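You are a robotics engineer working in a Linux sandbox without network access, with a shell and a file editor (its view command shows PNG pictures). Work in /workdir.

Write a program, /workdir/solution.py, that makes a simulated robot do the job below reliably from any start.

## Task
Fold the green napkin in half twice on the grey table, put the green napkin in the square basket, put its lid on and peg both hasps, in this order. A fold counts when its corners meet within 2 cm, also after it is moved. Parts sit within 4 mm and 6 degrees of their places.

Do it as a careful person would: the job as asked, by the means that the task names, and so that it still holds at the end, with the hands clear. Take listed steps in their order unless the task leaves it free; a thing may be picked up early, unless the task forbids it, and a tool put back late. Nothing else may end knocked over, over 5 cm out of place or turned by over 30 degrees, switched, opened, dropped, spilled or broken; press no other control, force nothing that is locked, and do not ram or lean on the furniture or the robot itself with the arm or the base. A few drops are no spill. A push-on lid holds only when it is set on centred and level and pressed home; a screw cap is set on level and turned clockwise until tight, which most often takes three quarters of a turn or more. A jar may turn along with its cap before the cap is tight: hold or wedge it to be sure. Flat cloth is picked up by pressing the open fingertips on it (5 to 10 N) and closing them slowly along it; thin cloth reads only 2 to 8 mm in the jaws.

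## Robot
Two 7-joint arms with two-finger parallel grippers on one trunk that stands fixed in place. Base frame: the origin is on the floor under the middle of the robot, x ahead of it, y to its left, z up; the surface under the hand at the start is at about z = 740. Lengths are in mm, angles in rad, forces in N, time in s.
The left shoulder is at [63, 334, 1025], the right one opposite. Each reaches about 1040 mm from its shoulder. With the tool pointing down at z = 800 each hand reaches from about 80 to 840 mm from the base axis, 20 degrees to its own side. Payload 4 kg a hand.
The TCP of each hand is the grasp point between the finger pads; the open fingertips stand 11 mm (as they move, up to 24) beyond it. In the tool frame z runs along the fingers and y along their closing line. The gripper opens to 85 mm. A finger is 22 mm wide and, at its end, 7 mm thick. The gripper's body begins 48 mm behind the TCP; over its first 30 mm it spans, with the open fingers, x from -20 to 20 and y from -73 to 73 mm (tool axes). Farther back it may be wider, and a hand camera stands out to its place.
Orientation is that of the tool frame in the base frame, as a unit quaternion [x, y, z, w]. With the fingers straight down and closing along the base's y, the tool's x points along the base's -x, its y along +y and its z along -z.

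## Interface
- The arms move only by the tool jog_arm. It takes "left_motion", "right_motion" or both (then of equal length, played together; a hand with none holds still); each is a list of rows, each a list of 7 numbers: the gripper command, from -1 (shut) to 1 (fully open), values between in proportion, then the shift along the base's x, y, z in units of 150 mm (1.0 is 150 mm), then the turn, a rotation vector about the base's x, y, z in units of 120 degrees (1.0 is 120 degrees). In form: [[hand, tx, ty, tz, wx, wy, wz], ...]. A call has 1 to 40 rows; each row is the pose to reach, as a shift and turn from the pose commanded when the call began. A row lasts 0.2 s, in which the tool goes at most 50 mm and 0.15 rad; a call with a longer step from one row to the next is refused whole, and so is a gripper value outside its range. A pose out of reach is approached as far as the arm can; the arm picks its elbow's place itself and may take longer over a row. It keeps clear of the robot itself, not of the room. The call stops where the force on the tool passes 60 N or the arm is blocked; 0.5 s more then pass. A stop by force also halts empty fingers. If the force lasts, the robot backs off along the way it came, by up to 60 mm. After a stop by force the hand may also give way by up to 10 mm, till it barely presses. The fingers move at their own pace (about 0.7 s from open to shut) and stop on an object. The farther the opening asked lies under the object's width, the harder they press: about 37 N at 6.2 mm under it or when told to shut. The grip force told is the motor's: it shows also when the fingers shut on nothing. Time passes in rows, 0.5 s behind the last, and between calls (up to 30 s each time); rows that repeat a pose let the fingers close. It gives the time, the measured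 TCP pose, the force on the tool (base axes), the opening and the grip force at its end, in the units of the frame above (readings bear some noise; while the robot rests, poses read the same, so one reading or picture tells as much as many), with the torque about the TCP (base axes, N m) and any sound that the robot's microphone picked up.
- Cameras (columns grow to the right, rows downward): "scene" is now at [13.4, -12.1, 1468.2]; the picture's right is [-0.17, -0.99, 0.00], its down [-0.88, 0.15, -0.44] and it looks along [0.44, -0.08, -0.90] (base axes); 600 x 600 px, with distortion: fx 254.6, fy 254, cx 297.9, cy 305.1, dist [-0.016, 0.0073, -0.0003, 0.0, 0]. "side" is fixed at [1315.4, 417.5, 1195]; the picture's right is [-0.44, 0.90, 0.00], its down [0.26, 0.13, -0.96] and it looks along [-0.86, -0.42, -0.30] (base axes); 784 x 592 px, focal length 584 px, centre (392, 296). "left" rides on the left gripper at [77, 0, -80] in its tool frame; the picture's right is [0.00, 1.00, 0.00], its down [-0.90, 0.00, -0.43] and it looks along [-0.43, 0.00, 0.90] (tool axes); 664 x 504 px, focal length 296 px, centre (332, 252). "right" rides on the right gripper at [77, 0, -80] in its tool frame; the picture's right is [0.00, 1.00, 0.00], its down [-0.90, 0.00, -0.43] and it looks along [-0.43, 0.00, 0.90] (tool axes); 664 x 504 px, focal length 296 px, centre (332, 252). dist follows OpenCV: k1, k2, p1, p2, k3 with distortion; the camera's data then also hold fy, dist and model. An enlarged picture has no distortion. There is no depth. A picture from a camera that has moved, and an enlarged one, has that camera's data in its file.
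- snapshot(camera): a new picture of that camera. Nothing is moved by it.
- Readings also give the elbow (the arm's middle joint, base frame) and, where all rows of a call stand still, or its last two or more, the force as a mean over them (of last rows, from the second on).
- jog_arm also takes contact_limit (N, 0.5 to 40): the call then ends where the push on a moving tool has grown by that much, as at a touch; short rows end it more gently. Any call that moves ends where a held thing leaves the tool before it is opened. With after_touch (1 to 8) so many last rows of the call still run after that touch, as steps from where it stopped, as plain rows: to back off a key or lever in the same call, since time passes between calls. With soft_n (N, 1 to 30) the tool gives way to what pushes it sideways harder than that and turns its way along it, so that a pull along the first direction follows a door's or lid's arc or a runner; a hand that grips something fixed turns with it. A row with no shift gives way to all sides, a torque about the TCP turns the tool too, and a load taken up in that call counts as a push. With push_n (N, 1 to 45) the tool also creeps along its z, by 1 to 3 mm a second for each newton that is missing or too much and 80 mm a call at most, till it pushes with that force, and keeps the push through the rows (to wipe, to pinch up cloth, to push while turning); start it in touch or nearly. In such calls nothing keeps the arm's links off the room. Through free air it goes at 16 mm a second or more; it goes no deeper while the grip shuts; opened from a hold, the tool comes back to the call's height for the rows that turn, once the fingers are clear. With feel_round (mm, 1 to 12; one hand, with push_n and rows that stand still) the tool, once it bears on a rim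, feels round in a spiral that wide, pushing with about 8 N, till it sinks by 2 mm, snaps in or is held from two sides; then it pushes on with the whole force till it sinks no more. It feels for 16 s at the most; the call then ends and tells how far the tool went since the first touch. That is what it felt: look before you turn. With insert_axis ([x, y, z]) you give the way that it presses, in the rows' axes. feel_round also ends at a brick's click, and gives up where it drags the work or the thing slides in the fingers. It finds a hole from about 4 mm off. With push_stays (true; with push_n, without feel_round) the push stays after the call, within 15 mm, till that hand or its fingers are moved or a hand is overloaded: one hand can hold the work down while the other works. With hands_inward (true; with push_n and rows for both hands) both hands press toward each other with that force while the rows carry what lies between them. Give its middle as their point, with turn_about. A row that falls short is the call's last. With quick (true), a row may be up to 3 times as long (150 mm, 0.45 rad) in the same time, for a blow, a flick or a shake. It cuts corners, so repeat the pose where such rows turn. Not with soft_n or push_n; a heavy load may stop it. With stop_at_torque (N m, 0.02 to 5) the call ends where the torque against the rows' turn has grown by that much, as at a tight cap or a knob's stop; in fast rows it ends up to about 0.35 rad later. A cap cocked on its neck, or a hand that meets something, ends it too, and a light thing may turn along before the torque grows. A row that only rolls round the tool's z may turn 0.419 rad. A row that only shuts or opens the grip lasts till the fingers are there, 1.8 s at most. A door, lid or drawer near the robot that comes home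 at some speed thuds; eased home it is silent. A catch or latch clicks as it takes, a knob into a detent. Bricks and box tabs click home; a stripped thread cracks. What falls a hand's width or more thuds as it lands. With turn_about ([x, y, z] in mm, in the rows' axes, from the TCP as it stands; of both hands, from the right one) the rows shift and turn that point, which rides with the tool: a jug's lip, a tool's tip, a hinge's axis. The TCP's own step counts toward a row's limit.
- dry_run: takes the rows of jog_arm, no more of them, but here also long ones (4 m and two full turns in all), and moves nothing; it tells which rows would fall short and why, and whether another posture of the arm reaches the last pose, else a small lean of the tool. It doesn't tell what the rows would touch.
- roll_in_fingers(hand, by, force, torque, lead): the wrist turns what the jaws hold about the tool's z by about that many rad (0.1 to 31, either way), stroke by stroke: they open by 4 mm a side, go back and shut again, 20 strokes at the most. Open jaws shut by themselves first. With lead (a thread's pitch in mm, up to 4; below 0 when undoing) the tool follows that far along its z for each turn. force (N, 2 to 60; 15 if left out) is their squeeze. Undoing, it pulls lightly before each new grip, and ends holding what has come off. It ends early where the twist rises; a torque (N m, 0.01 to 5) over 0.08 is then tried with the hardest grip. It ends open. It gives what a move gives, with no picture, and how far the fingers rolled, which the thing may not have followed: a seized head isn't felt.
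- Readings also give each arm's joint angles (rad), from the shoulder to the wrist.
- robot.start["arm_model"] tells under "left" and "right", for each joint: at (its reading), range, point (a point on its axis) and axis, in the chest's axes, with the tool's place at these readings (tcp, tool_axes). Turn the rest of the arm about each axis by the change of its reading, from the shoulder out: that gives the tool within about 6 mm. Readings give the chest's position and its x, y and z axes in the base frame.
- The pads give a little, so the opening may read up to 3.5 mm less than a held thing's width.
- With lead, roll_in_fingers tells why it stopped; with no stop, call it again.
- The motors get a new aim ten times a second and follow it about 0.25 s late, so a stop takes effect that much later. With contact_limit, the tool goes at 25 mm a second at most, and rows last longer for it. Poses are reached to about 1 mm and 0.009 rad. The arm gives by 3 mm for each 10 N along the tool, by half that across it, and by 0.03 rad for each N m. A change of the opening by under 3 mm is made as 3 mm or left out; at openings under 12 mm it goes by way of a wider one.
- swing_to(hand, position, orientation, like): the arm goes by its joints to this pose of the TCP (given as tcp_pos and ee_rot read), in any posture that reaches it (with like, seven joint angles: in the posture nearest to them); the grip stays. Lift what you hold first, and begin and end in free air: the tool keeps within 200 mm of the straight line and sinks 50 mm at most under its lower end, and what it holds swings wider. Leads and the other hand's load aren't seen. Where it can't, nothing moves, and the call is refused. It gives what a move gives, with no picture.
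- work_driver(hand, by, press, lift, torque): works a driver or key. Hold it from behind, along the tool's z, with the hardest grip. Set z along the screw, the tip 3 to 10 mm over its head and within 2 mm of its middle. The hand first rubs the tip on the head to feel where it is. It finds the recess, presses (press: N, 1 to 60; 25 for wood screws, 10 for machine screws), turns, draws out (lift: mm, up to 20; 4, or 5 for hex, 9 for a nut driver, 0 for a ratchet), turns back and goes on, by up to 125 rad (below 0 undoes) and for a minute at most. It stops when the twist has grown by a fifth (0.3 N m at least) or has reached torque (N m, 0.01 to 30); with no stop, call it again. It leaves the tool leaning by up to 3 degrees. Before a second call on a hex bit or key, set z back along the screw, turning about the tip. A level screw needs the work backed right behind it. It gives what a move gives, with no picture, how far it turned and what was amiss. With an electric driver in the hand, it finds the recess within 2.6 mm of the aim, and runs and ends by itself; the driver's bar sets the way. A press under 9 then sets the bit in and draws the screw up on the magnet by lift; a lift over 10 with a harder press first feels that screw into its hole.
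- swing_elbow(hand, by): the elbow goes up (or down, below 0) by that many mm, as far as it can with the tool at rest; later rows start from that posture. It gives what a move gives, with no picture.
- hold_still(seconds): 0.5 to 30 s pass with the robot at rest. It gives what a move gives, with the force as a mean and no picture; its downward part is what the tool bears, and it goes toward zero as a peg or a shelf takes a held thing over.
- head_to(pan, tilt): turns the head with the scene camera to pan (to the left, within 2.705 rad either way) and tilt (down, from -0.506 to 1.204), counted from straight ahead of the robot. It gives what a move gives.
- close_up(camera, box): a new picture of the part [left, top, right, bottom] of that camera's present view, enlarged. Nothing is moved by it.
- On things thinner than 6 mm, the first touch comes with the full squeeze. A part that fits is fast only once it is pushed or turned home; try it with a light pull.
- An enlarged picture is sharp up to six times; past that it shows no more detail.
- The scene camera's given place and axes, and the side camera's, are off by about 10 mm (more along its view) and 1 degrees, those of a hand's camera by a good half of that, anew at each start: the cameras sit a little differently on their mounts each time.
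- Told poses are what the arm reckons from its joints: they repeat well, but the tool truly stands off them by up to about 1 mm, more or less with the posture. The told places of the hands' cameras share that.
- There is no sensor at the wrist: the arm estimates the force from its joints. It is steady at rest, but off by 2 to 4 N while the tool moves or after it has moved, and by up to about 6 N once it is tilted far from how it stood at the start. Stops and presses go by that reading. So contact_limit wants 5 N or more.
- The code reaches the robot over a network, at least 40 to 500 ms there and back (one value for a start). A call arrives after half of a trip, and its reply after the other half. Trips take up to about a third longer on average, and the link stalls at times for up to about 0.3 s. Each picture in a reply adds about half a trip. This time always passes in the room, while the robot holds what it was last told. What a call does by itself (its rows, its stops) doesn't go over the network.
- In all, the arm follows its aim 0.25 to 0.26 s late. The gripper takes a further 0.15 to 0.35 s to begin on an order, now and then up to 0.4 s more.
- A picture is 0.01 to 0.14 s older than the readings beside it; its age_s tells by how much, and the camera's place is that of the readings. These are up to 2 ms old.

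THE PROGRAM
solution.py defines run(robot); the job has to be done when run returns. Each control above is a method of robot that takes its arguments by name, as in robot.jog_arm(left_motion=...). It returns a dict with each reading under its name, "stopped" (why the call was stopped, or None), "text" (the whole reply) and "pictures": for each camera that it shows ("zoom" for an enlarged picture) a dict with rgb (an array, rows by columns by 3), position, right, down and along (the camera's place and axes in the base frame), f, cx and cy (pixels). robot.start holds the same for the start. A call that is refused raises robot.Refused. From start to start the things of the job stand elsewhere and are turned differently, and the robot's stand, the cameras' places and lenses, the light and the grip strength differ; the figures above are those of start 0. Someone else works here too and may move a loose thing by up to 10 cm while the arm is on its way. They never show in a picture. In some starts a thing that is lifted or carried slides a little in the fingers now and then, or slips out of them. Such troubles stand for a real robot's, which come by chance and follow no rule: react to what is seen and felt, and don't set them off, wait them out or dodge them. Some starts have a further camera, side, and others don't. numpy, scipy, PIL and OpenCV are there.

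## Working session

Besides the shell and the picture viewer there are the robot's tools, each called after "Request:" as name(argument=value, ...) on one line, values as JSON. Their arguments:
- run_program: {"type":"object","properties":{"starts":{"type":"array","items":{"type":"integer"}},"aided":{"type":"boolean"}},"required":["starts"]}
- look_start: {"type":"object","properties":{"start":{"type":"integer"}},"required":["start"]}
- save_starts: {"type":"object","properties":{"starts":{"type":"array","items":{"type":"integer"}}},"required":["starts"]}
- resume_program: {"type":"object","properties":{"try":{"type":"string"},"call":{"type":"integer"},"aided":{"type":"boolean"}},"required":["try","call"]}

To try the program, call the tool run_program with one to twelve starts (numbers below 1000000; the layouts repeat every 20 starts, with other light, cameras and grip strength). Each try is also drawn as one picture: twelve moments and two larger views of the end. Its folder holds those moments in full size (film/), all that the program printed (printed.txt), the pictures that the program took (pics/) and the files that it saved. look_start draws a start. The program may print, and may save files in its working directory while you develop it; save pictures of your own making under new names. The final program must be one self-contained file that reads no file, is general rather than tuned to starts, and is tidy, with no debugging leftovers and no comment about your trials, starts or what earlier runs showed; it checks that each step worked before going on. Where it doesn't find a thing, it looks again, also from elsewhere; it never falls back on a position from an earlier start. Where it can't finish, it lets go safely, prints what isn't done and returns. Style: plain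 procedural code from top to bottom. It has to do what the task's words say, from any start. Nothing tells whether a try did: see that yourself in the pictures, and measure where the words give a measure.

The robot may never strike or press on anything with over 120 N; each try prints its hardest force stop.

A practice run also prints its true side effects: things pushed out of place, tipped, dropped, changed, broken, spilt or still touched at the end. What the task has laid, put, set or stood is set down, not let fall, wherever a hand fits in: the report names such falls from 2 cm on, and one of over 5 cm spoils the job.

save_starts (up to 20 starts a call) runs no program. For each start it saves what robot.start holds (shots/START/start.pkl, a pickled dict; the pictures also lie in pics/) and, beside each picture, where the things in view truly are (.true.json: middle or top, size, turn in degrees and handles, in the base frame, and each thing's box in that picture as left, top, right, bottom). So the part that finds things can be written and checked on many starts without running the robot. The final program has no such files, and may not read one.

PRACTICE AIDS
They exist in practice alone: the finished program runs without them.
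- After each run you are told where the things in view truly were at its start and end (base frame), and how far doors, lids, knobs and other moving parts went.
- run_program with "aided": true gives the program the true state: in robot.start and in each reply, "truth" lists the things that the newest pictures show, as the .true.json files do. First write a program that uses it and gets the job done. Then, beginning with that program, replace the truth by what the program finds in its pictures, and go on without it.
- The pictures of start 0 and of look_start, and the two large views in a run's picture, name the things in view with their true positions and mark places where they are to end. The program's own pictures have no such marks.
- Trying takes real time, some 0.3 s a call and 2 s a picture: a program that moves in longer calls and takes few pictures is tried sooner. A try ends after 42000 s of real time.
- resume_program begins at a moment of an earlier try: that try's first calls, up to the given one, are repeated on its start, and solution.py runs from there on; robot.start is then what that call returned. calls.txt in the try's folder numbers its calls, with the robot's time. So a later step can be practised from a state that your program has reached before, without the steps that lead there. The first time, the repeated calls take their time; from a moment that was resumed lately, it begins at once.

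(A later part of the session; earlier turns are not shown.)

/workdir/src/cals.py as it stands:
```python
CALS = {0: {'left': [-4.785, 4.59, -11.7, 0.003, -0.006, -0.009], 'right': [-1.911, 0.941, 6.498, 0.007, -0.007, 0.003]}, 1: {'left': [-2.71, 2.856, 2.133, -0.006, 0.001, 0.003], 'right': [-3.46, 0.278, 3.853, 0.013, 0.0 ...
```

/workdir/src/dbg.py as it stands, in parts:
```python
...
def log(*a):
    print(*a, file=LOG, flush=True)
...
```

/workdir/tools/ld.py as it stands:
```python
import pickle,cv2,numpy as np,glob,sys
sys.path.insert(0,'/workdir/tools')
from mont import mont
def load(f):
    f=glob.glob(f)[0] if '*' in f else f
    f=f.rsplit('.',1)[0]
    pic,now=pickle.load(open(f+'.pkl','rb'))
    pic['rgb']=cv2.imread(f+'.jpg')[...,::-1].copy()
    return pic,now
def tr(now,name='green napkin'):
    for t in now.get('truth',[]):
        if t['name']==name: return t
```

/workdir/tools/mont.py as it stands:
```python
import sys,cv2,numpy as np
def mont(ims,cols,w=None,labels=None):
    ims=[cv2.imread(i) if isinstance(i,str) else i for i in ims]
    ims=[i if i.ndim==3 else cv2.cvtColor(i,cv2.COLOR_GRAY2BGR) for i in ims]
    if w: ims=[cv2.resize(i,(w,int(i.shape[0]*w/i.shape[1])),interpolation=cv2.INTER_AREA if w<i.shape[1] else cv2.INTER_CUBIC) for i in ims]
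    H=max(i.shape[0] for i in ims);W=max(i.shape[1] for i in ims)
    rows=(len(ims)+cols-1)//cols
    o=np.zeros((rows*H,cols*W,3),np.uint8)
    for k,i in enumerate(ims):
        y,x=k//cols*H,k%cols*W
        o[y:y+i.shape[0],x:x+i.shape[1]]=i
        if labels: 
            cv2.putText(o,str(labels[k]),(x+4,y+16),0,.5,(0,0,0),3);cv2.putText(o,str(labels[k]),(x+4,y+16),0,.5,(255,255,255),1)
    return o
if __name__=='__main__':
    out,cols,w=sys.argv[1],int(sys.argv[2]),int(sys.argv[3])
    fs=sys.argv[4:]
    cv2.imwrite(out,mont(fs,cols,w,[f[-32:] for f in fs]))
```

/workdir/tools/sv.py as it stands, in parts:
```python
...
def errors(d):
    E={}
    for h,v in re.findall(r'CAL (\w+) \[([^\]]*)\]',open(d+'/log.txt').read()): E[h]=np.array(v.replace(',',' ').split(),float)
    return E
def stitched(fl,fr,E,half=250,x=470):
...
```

```bash
cd /workdir && cat > tools/sum2.py <<'EOF'
import re,sys,json,glob,numpy as np
run=sys.argv[1]
J=lambda a:str(np.round(a).astype(int).tolist()).replace(' ','').replace('],[',' ').replace('[','').replace(']','')
for s in sys.argv[2:] or sorted((d.split('start')[1] for d in glob.glob(f'/workdir/runs/{run}_start*')),key=int):
    L=open(f'/workdir/runs/{run}_start{s}/log.txt').read().split('\n'); out=[]; pr=None
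    for i,l in enumerate(L):
        if l.startswith('layout'): print('==',s,re.sub(r"['{}]",'',l[7:]).split('scoops')[0])
        if l.startswith('MISFIT') and not L[i-1].startswith('##'): out.append(re.search(r'area 0?([\d.]+)',l)[1][:-1])
        if l.startswith('EARS'): out.append('E'+l[5:].replace(' ',''))
        m=re.match(r'## (\w+) t=(\d+) (\S+ \S+) (\[\[.*\]\]) (\S+)',l)
        if m:
            c=np.array(json.loads(m[4]),float); t=m[1]
            d=np.linalg.norm(c[:,None]-c,axis=2)
            if t=='1laid' or t=='FOLD1' or t=='UNDO':
                if t=='1laid' or pr is None: pr=min([((0,1),(2,3)),((0,3),(1,2))],key=lambda p:d[p[0]]+d[p[1]])
                if t!='1laid': out.append(t+' '+' '.join('%s(%s)'%(J(c[a,:2]),J((c[b]-c[a])[:2])) for a,b in pr))
            elif 'shut' in t: out.append('%s %s'%(t,m[3]))
            elif t.startswith('ROLL'): out.append(t+' '+' '.join('%s(%s)'%(J(c[a]-(0,0,740)),J((c[b]-c[a])[:2])) for a,b in pr)+' top%d'%(float(m[5])-740))
            elif t in ('FOLD2','END') or (t.endswith('hang') and t!='1hang'): out.append('%s %.0f [%s]'%(t,d.max(),J((c-np.median(c,0))[:,:3 if 'hang' in t else 2])))
            if t in('FOLD1','FOLD2','END') or t.startswith('ROLL'): print('  ',' '.join(out),'t='+m[2]); out=[]
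        if ('stopped' in l and 'as was asked' not in l and 'left the tool' not in l) or ('SHORT' in l and float(re.search(r'\[\s*(\S+)',l)[1])>12): out.append('!'+l[:70])
    if out: print('  ',' '.join(out))
EOF
python tools/sum2.py 030
```

```text
== 0 k: 0, way: A, tilts: (0.7, 0.35, 0.7), pinned: False, 
   .28 .76 .94 E[2,2,3,17] .93 E[1,2,2,0] 1shut 2.1/37 2.1/36 FOLD1 638,-143(-4,-18) 657,193(-44,13) t=137
   ROLL07 633,192,6(-13,22) 646,200,1(-44,13) top38 t=147
   UNDO 640,-144(-5,-10) 646,197(-45,12) ROLL03 638,189,4(-15,17) 638,204,1(-44,11) top37 t=159
   UNDO 638,-142(-2,-7) 637,201(-43,10) ROLL07 635,188,5(-11,17) 631,205,1(-43,9) top35 t=175
   FOLD2 54 [8,-18 -4,0 4,0 -38,9] t=187
   T24_35shut 2.8/14 2.1/37 T24_35hang 33 [4,-14,0 2,4,0 -4,4,-8 -2,-4,24] END 34 [1,-16 -1,2 5,2 -29,-2] t=207
   T30_50shut 2.1/15 2.8/37 T30_50hang 78 [29,9,11 7,37,8 -8,-9,-31 -7,-38,-8] END 59 [-4,4 -4,27 24,-4 4,-31] t=233
   !stopped stopped in row 13 (right hand): the arm was blocked (forearm o T32_00shut 2.1/31 2.3/37 T32_00hang 89 [0,23,34 0,29,3 10,-23,-25 -2,-58,-3] END 87 [-34,22 -6,28 30,-22 6,-56] t=257
== 1 k: 1, way: B, tilts: (0.7, 0.35, 0.7), pinned: False, 
   .25 .82 .92 E[-1,16,4,0] .92 E[-1,18,4,0] .92 E[0,21,3,1] !SHORT right [16.38  0.02] [ 604. -131.  765.] [0.342, 0.925, -0.03, 1. .91 E[-1,5,2,1] 1shut 2.1/29 2.1/29 !SHORT right [57.1   0.43] [372. 188. 868.] [1.119, 1.316, -0.143, 0.38 FOLD1 708,11(-1,0) 356,10(32,28) t=192
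   ROLL07 342,22,1(14,-10) 352,16,1(32,32) top28 t=203
   UNDO 707,11(-5,-2) 352,16(32,32) ROLL03 341,22,2(15,-11) 347,23,1(33,32) top27 t=220
   UNDO 703,10(-8,-1) 348,24(33,31) ROLL07 344,21,1(17,-10) 347,26,1(34,32) top26 t=240
   FOLD2 52 [-10,-2 7,-14 -7,2 27,34] t=254
   T24_35shut 2.1/29 2.1/11 T24_35hang 143 [-44,32,-20 -5,-64,46 17,-32,8 5,68,-8] END 154 [5,38 -48,-74 -5,-38 11,64] t=279
   T30_50shut 3.6/5 2.4/10 T30_50hang 176 [-20,20,-20 -26,-91,50 20,-20,12 20,67,-12] END 187 [10,24 -54,-92 -10,-24 16,81] t=303
== 3 k: 3, way: A, tilts: (0.35, 1.1, 0.5), pinned: False, 
   .28 .26 .41 .88 .95 E[6,2,3,3] 1shut 1.9/36 1.9/36 FOLD1 638,244(1,-4) 638,-110(-4,-2) t=168
   ROLL03 637,-111,7(-11,-1) 630,-116,1(-5,-2) top30 t=174
   UNDO 640,244(-3,-7) 630,-114(-5,-1) ROLL11 627,-65,2(-60,24) 627,-113,1(-5,-2) top29 t=191
   UNDO 639,244(-79,-81) 627,-113(-5,-1) ROLL05 639,-108,1(-76,71) 624,-114,1(-5,-2) top28 t=204
   FOLD2 104 [17,3 2,-3 -2,-5 -59,74] t=214
   !stopped stopped in row 12 (right hand): the arm was blocked (forearm o T24_00shut 1.5/36 0.0/29 T24_00hang 93 [28,-42,0 -28,32,0 -32,28,0 30,-28,7] END 136 [-11,-74 12,60 11,54 -39,-54] t=233
== 4 k: 4, way: B, tilts: (0.35, 1.1, 0.5), pinned: False, 
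   .32 .31 .39 .88 .94 E[7,1,5,4] 1shut 2.0/28 2.0/28 !SHORT right [69.31  0.45] [368. 190. 869.] [1.133, 1.342, -0.056, 0.36 FOLD1 707,11(-9,-1) 353,12(-3,-1) t=169
   ROLL03 354,10,13(0,11) 350,16,1(-4,0) top25 t=175
   UNDO 710,14(-19,-3) 353,16(-4,1) ROLL11 359,10,9(38,13) 353,18,1(-3,1) top26 t=192
   UNDO 709,11(-38,3) 353,19(-3,0) ROLL05 353,9,5(35,9) 352,20,1(-4,1) top26 t=207
   FOLD2 40 [1,-10 -1,1 -5,2 35,-1] t=220
== 6 k: 6, way: A, tilts: (1.1, 0.7, 0.35), pinned: False, 
   .32 .31 .43 .42 .43 .41 .26
== 8 k: 8, way: B, tilts: (1.1, 0.7, 0.35), pinned: False, 
   .31 .88 .92 .95 E[3,1,0,-1] 1shut 2.0/37 2.0/38 FOLD1 711,-34(-6,1) 352,-31(5,-2) t=156
   ROLL11 404,80,5(30,-44) 354,-31,1(4,-2) top30 t=167
   UNDO 711,-26(-10,-6) 354,-31(4,-1) ROLL07 344,-22,2(19,-10) 350,-24,1(0,2) top30 t=186
   UNDO 709,-30(-10,-3) 350,-24(1,2) ROLL03 342,-21,2(16,-10) 347,-20,1(0,3) top29 t=202
   FOLD2 19 [-5,0 11,-12 0,0 0,4] t=216
   T30_50shut 1.6/38 2.0/38 T30_50hang 219 [-32,135,-12 30,-67,44 26,-69,12 -26,67,-12] END 229 [-4,138 -14,-90 26,-90 4,90] t=241
== 9 k: 9, way: A, tilts: (0.7, 0.35, 0.7), pinned: True, 
   .30 .81 .85 .95 E[4,-1,2,5] 1shut 2.2/26 2.2/26 FOLD1 673,-38(2,6) 638,227(2,-3) t=158
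   ROLL07 634,235,3(-8,2) 635,229,1(3,-3) top29 t=164
   UNDO 640,-129(-3,5) 633,228(3,-3) ROLL03 639,232,6(-11,0) 623,234,2(4,-3) top28 t=179
   UNDO 640,-126(-2,6) 622,231(4,-3) ROLL07 638,230,7(-10,0) 618,233,2(5,-3) top29 t=197
   FOLD2 21 [12,0 3,0 -8,3 -3,0] t=209
   T30_25shut 1.4/26 1.4/26 T30_25hang 133 [0,66,16 -1,64,20 0,-64,-16 6,-64,-16] END 217 [-22,106 -22,100 22,-100 26,-106] t=233
== 10 k: 10, way: B, tilts: (0.7, 0.35, 0.7), pinned: True, 
   .27 .77 .84 .91 E[0,25,0,-1] .93 E[0,23,4,-1] .93 .93 E[24,4,-1,3] .92 E[21,5,-1,2] .92
== 12 k: 12, way: A, tilts: (0.35, 1.1, 0.5), pinned: True, 
   .25 .60 .75 .94 E[6,2,0,2] 1shut 1.9/36 1.9/36 FOLD1 636,-31(3,2) 679,272(-39,32) t=178
   ROLL03 627,-39,1(2,2) 624,-40,2(11,19) top29 t=184
   UNDO 625,-35(2,2) 635,321(2,-4) ROLL11 624,-34,1(2,1) 544,30,3(42,-6) top31 t=202
   UNDO 623,-34(2,1) 632,321(4,-9) ROLL05 621,-36,1(2,1) 624,-34,2(11,14) top29 t=217
   FOLD2 21 [-2,-2 0,0 0,0 12,14] t=230
== 13 k: 13, way: B, tilts: (0.35, 1.1, 0.5), pinned: True, 
   .29 .71 .94 E[4,13,4,1] .93 .95 E[13,3,1,3] .93 E[14,4,1,2] .93
== 16 k: 16, way: A, tilts: (1.1, 0.7, 0.35), pinned: True, 
   .25 .61 .90 .95 E[23,2,0,3] .91 .88 .94 E[20,-1,4,5] .94 E[16,0,3,4] .94 E[15,0,4,4] .94 E[12,0,4,3] 1shut 2.0/36 2.0/36 FOLD1 601,258(21,-114) 638,-33(0,-20) t=309
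   ROLL11 600,-4,2(-24,65) 637,-34,1(1,-19) top36 t=315
   UNDO 612,321(-24,-120) 637,-33(0,-19) ROLL07 615,-46,10(-36,110) 633,-34,1(-1,-21) top27 t=331
   UNDO 616,322(-31,-122) 632,-34(0,-21) ROLL03 620,-45,8(-43,111) 624,-40,1(-1,-21) top28 t=344
   FOLD2 135 [-2,-2 2,2 2,-19 -44,108] t=353
== 19 k: 19, way: B, tilts: (1.1, 0.7, 0.35), pinned: True, 
   .29 .76 .91 .95 E[3,2,0,15] .95 E[1,1,0,11] .95 E[1,2,0,15] .95 E[2,1,1,14] 1shut 2.0/24 2.0/25 FOLD1 339,-152(22,-5) 498,-110(68,-39) t=237
   ROLL11 339,-153,1(21,-4) 383,-32,6(61,-68) top37 t=245
   UNDO 340,-151(21,-4) 716,-132(-38,-17) ROLL07 338,-148,1(21,-4) 336,-126,2(50,-27) top45 t=264
   UNDO 339,-147(20,-5) 716,-134(-39,-18) ROLL03 335,-143,1(20,-4) 335,-125,3(45,-29) top41 t=279
   FOLD2 54 [-10,2 10,-2 -10,20 35,-9] t=293
   T24_35shut 2.4/25 4.8/6 T24_35hang 59 [6,2,-16 -2,-2,2 -12,4,-2 2,-4,42] END 72 [17,2 -1,-2 1,10 -53,-12] t=317
```

```bash
cd /workdir && python - <<'EOF'
import sys; sys.path.insert(0,'tools')
from mont import *
import glob
fs=[]
for s in (0,9,8,19,1,3):
    a=sorted(glob.glob('runs/030_start%d/p*_FOLD2.jpg'%s))[:1]+sorted(glob.glob('runs/030_start%d/p*_T*shut.jpg'%s))[:1]+sorted(glob.glob('runs/030_start%d/p*_T*hang.jpg'%s))[:1]
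    fs+=a
ims=[cv2.imread(f)[90:350,190:474] for f in fs]
cv2.imwrite('v/a.png',mont(ims,6,284,[f[14:] for f in fs]))
fs=[]
for s in (9,12,8,4):
    fs+=[sorted(glob.glob('runs/030_start%d/p*_%s.jpg'%(s,t)))[0] for t in ('FOLD1','Rmid','ROLL0*','own')]
cv2.imwrite('v/b.png',mont([cv2.imread(f)[:400] for f in fs],4,420,[f[14:] for f in fs]))
EOF
grep -h SCOOP runs/030_start*/log.txt | cut -c1-200
```

```text
SCOOP t=193.5 wall=1566 l [465.2, 177.9, 767.9] F[-1, -6, 7] w2.8 g13 q3 0.3 q7 -2.7 | r [473.2, 55.8, 770.7] F[2, 4, 10] w2.1 g37 q3 0.2 q7 -2.7
SCOOP t=217.4 wall=1786 l [464.4, 60.9, 766.5] F[-2, -4, 6] w2.1 g15 q3 1.2 q7 -1.0 | r [476.0, -66.3, 766.2] F[-2, 0, 7] w4.4 g25 q3 0.5 q7 -2.7
SCOOP t=240.0 wall=2010 l [469.6, 58.8, 766.4] F[0, -4, 0] w6.9 g2 q3 1.0 q7 -0.8 | r [463.9, -69.1, 767.0] F[-1, 1, 0] w5.3 g1 q3 0.4 q7 -2.6
SCOOP t=262.3 wall=2233 l [513.4, 167.7, 768.6] F[1, 3, 10] w3.9 g29 q3 -0.2 q7 -1.9 | r [506.2, 38.6, 765.0] F[3, -1, 8] w2.1 g11 q3 -0.2 q7 -2.2
SCOOP t=287.9 wall=2490 l [485.9, 69.0, 767.8] F[-3, 3, 3] w4.5 g8 q3 0.5 q7 -2.7 | r [471.0, -59.7, 764.7] F[-3, 2, 6] w2.7 g12 q3 0.6 q7 -2.9
SCOOP t=311.9 wall=2775 l [485.3, 130.3, 762.5] F[-4, 1, 5] w0.0 g24 q3 0.4 q7 -2.1 | r [470.4, 3.7, 765.7] F[-4, -2, 8] w3.6 g5 q3 0.7 q7 -2.9
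SCOOP t=239.6 wall=2207 l [476.7, 121.4, 766.4] F[0, 0, 8] w4.1 g22 q3 0.4 q7 -2.2 | r [466.4, -5.5, 763.1] F[-2, -2, 9] w0.0 g14 q3 0.6 q7 -2.8
SCOOP t=300.6 wall=2507 l [510.6, -8.5, 768.0] F[1, 1, 8] w3.2 g25 q3 -0.1 q7 -2.0 | r [501.2, -136.3, 766.2] F[2, -2, 8] w8.4 g15 q3 -0.3 q7 -2.0
SCOOP t=219.4 wall=2149 l [463.9, 41.4, 767.2] F[1, 1, -1] w3.7 g3 q3 0.4 q7 -2.1 | r [452.7, -88.8, 767.8] F[2, 3, -2] w4.1 g0 q3 0.6 q7 -2.7
SCOOP t=240.2 wall=2331 l [468.0, 71.9, 764.8] F[-5, 0, 8] w0.0 g11 q3 0.4 q7 -2.6 | r [532.6, -38.5, 763.9] F[-3, -2, 7] w0.0 g27 q3 -0.1 q7 -1.7
SCOOP t=227.0 wall=2164 l [518.4, 167.6, 763.8] F[5, -2, 4] w2.9 g28 q3 -0.0 q7 -1.8 | r [519.5, 39.3, 763.2] F[4, 2, 7] w0.0 g7 q3 -0.2 q7 -2.1
SCOOP t=224.8 wall=1855 l [509.6, 121.3, 767.2] F[1, -2, 8] w3.2 g6 q3 -0.3 q7 -1.9 | r [500.0, -3.2, 765.3] F[3, 2, 7] w2.0 g38 q3 -0.2 q7 -2.1
SCOOP t=249.2 wall=2081 l [495.3, 102.5, 762.6] F[-3, 2, 7] w0.0 g29 q3 0.4 q7 -2.1 | r [479.6, -24.2, 763.5] F[-4, 0, 7] w2.0 g5 q3 0.7 q7 -2.7
SCOOP t=216.7 wall=2042 l [467.2, 214.5, 766.7] F[-2, -3, 8] w6.5 g12 q3 0.1 q7 -2.3 | r [479.5, 86.8, 766.8] F[-4, 1, 8] w6.5 g14 q3 0.1 q7 -2.4
SCOOP t=241.0 wall=2285 l [471.1, 49.4, 764.1] F[-4, 0, 8] w0.0 g0 q3 0.3 q7 -2.7 | r [479.5, -77.1, 764.3] F[-1, 1, 9] w0.0 g1 q3 0.2 q7 -2.3
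```

View /workdir/v/a.png

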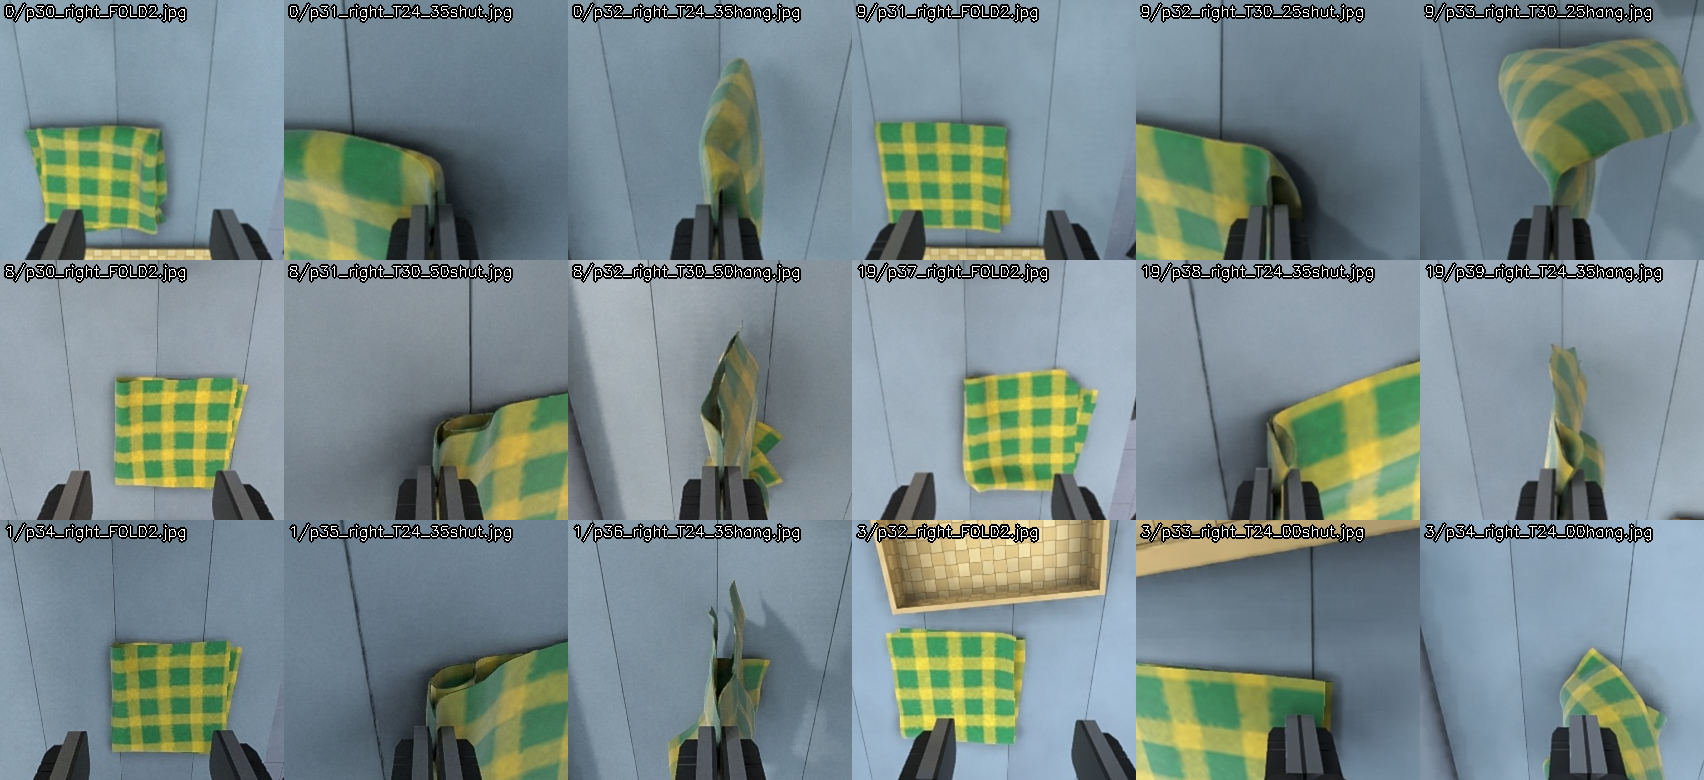

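View /workdir/v/b.png

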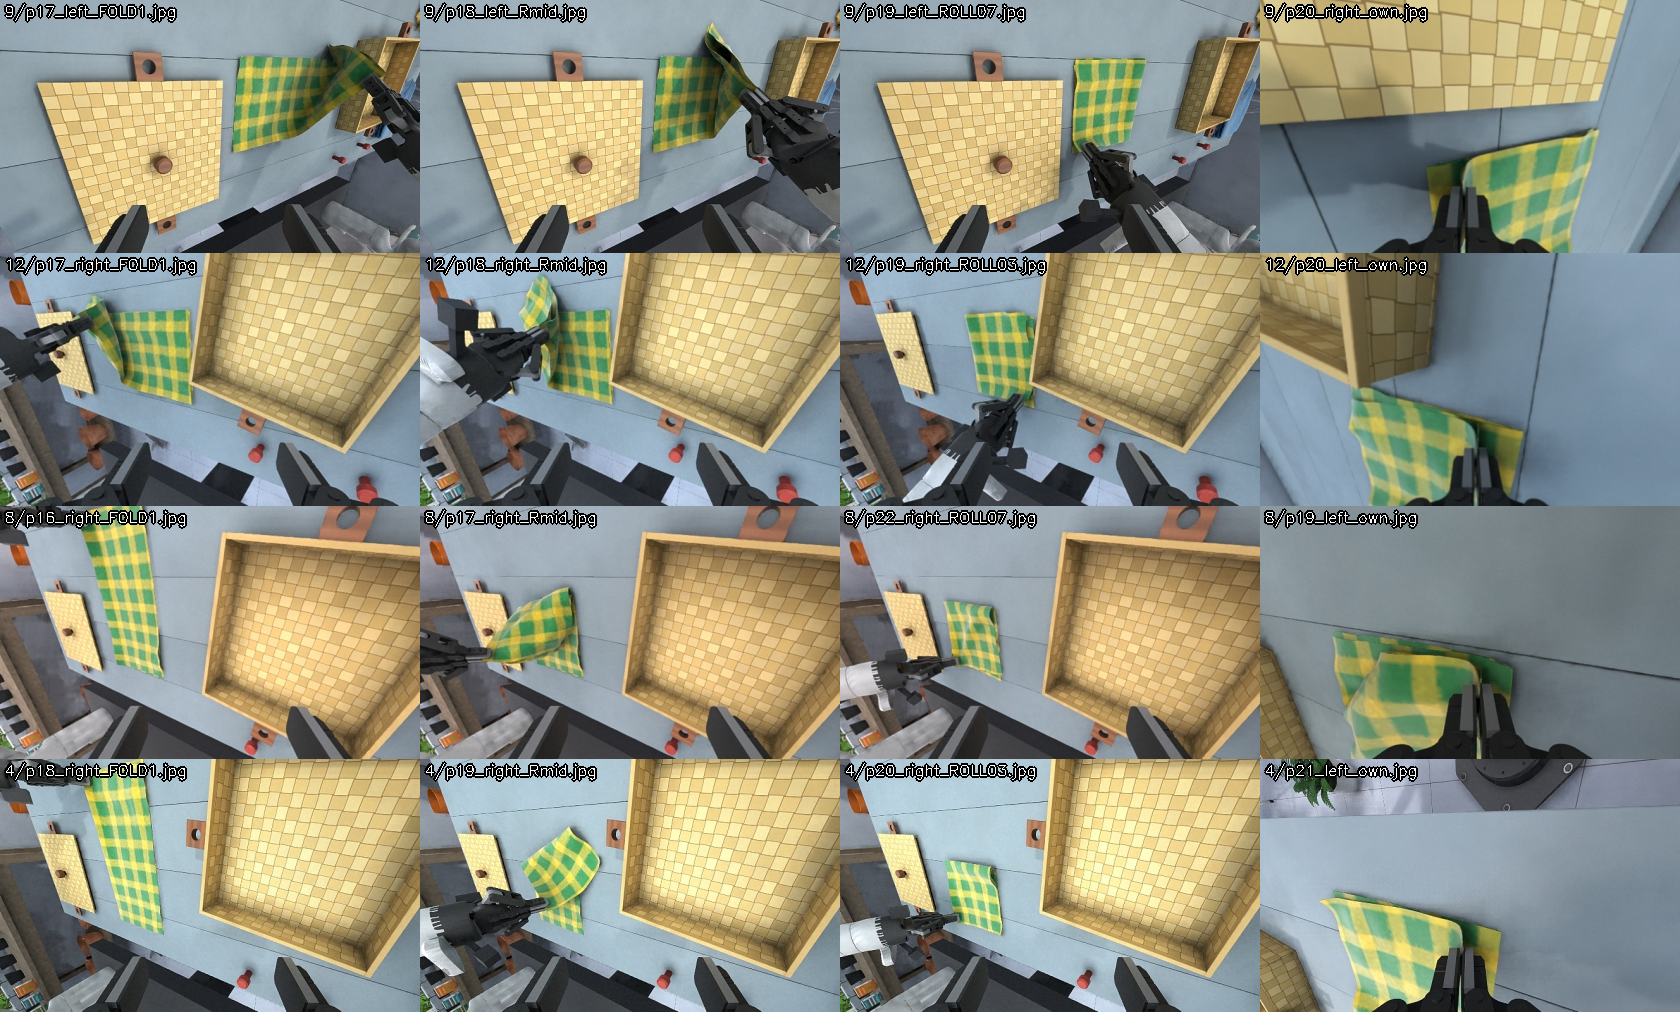

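```bash
cd /workdir && cat > tools/ears.py <<'EOF'
import sys,glob,re,os
sys.path.insert(0,'/workdir/tools')
from sv import *
exec(open('/workdir/src/cals.py').read())
run=sys.argv[1]; ims=[];labs=[]
for s in sys.argv[2:]:
    d=f'/workdir/runs/{run}_start{s}'; E=errors(d) or {h:np.array(v) for h,v in CALS[int(s)].items()}
    fs=sorted(glob.glob(d+'/p*_left_top.jpg'),key=lambda f:int(re.search(r'/p(\d+)_',f)[1]))[2:10]
    for f in fs:
        n=int(re.search(r'/p(\d+)_',f)[1])
        ims.append(stitched(f,d+'/p%02d_right_top.jpg'%(n+1),E,225,510)); labs.append('%s p%d'%(s,n))
    while len(ims)%8: ims.append(ims[0]*0); labs.append('')
cv2.imwrite('/workdir/v/a.png',mont(ims,8,245,labs))
EOF
python tools/ears.py 030 1 10 13 16 19 6
```

```text
(no output)
```

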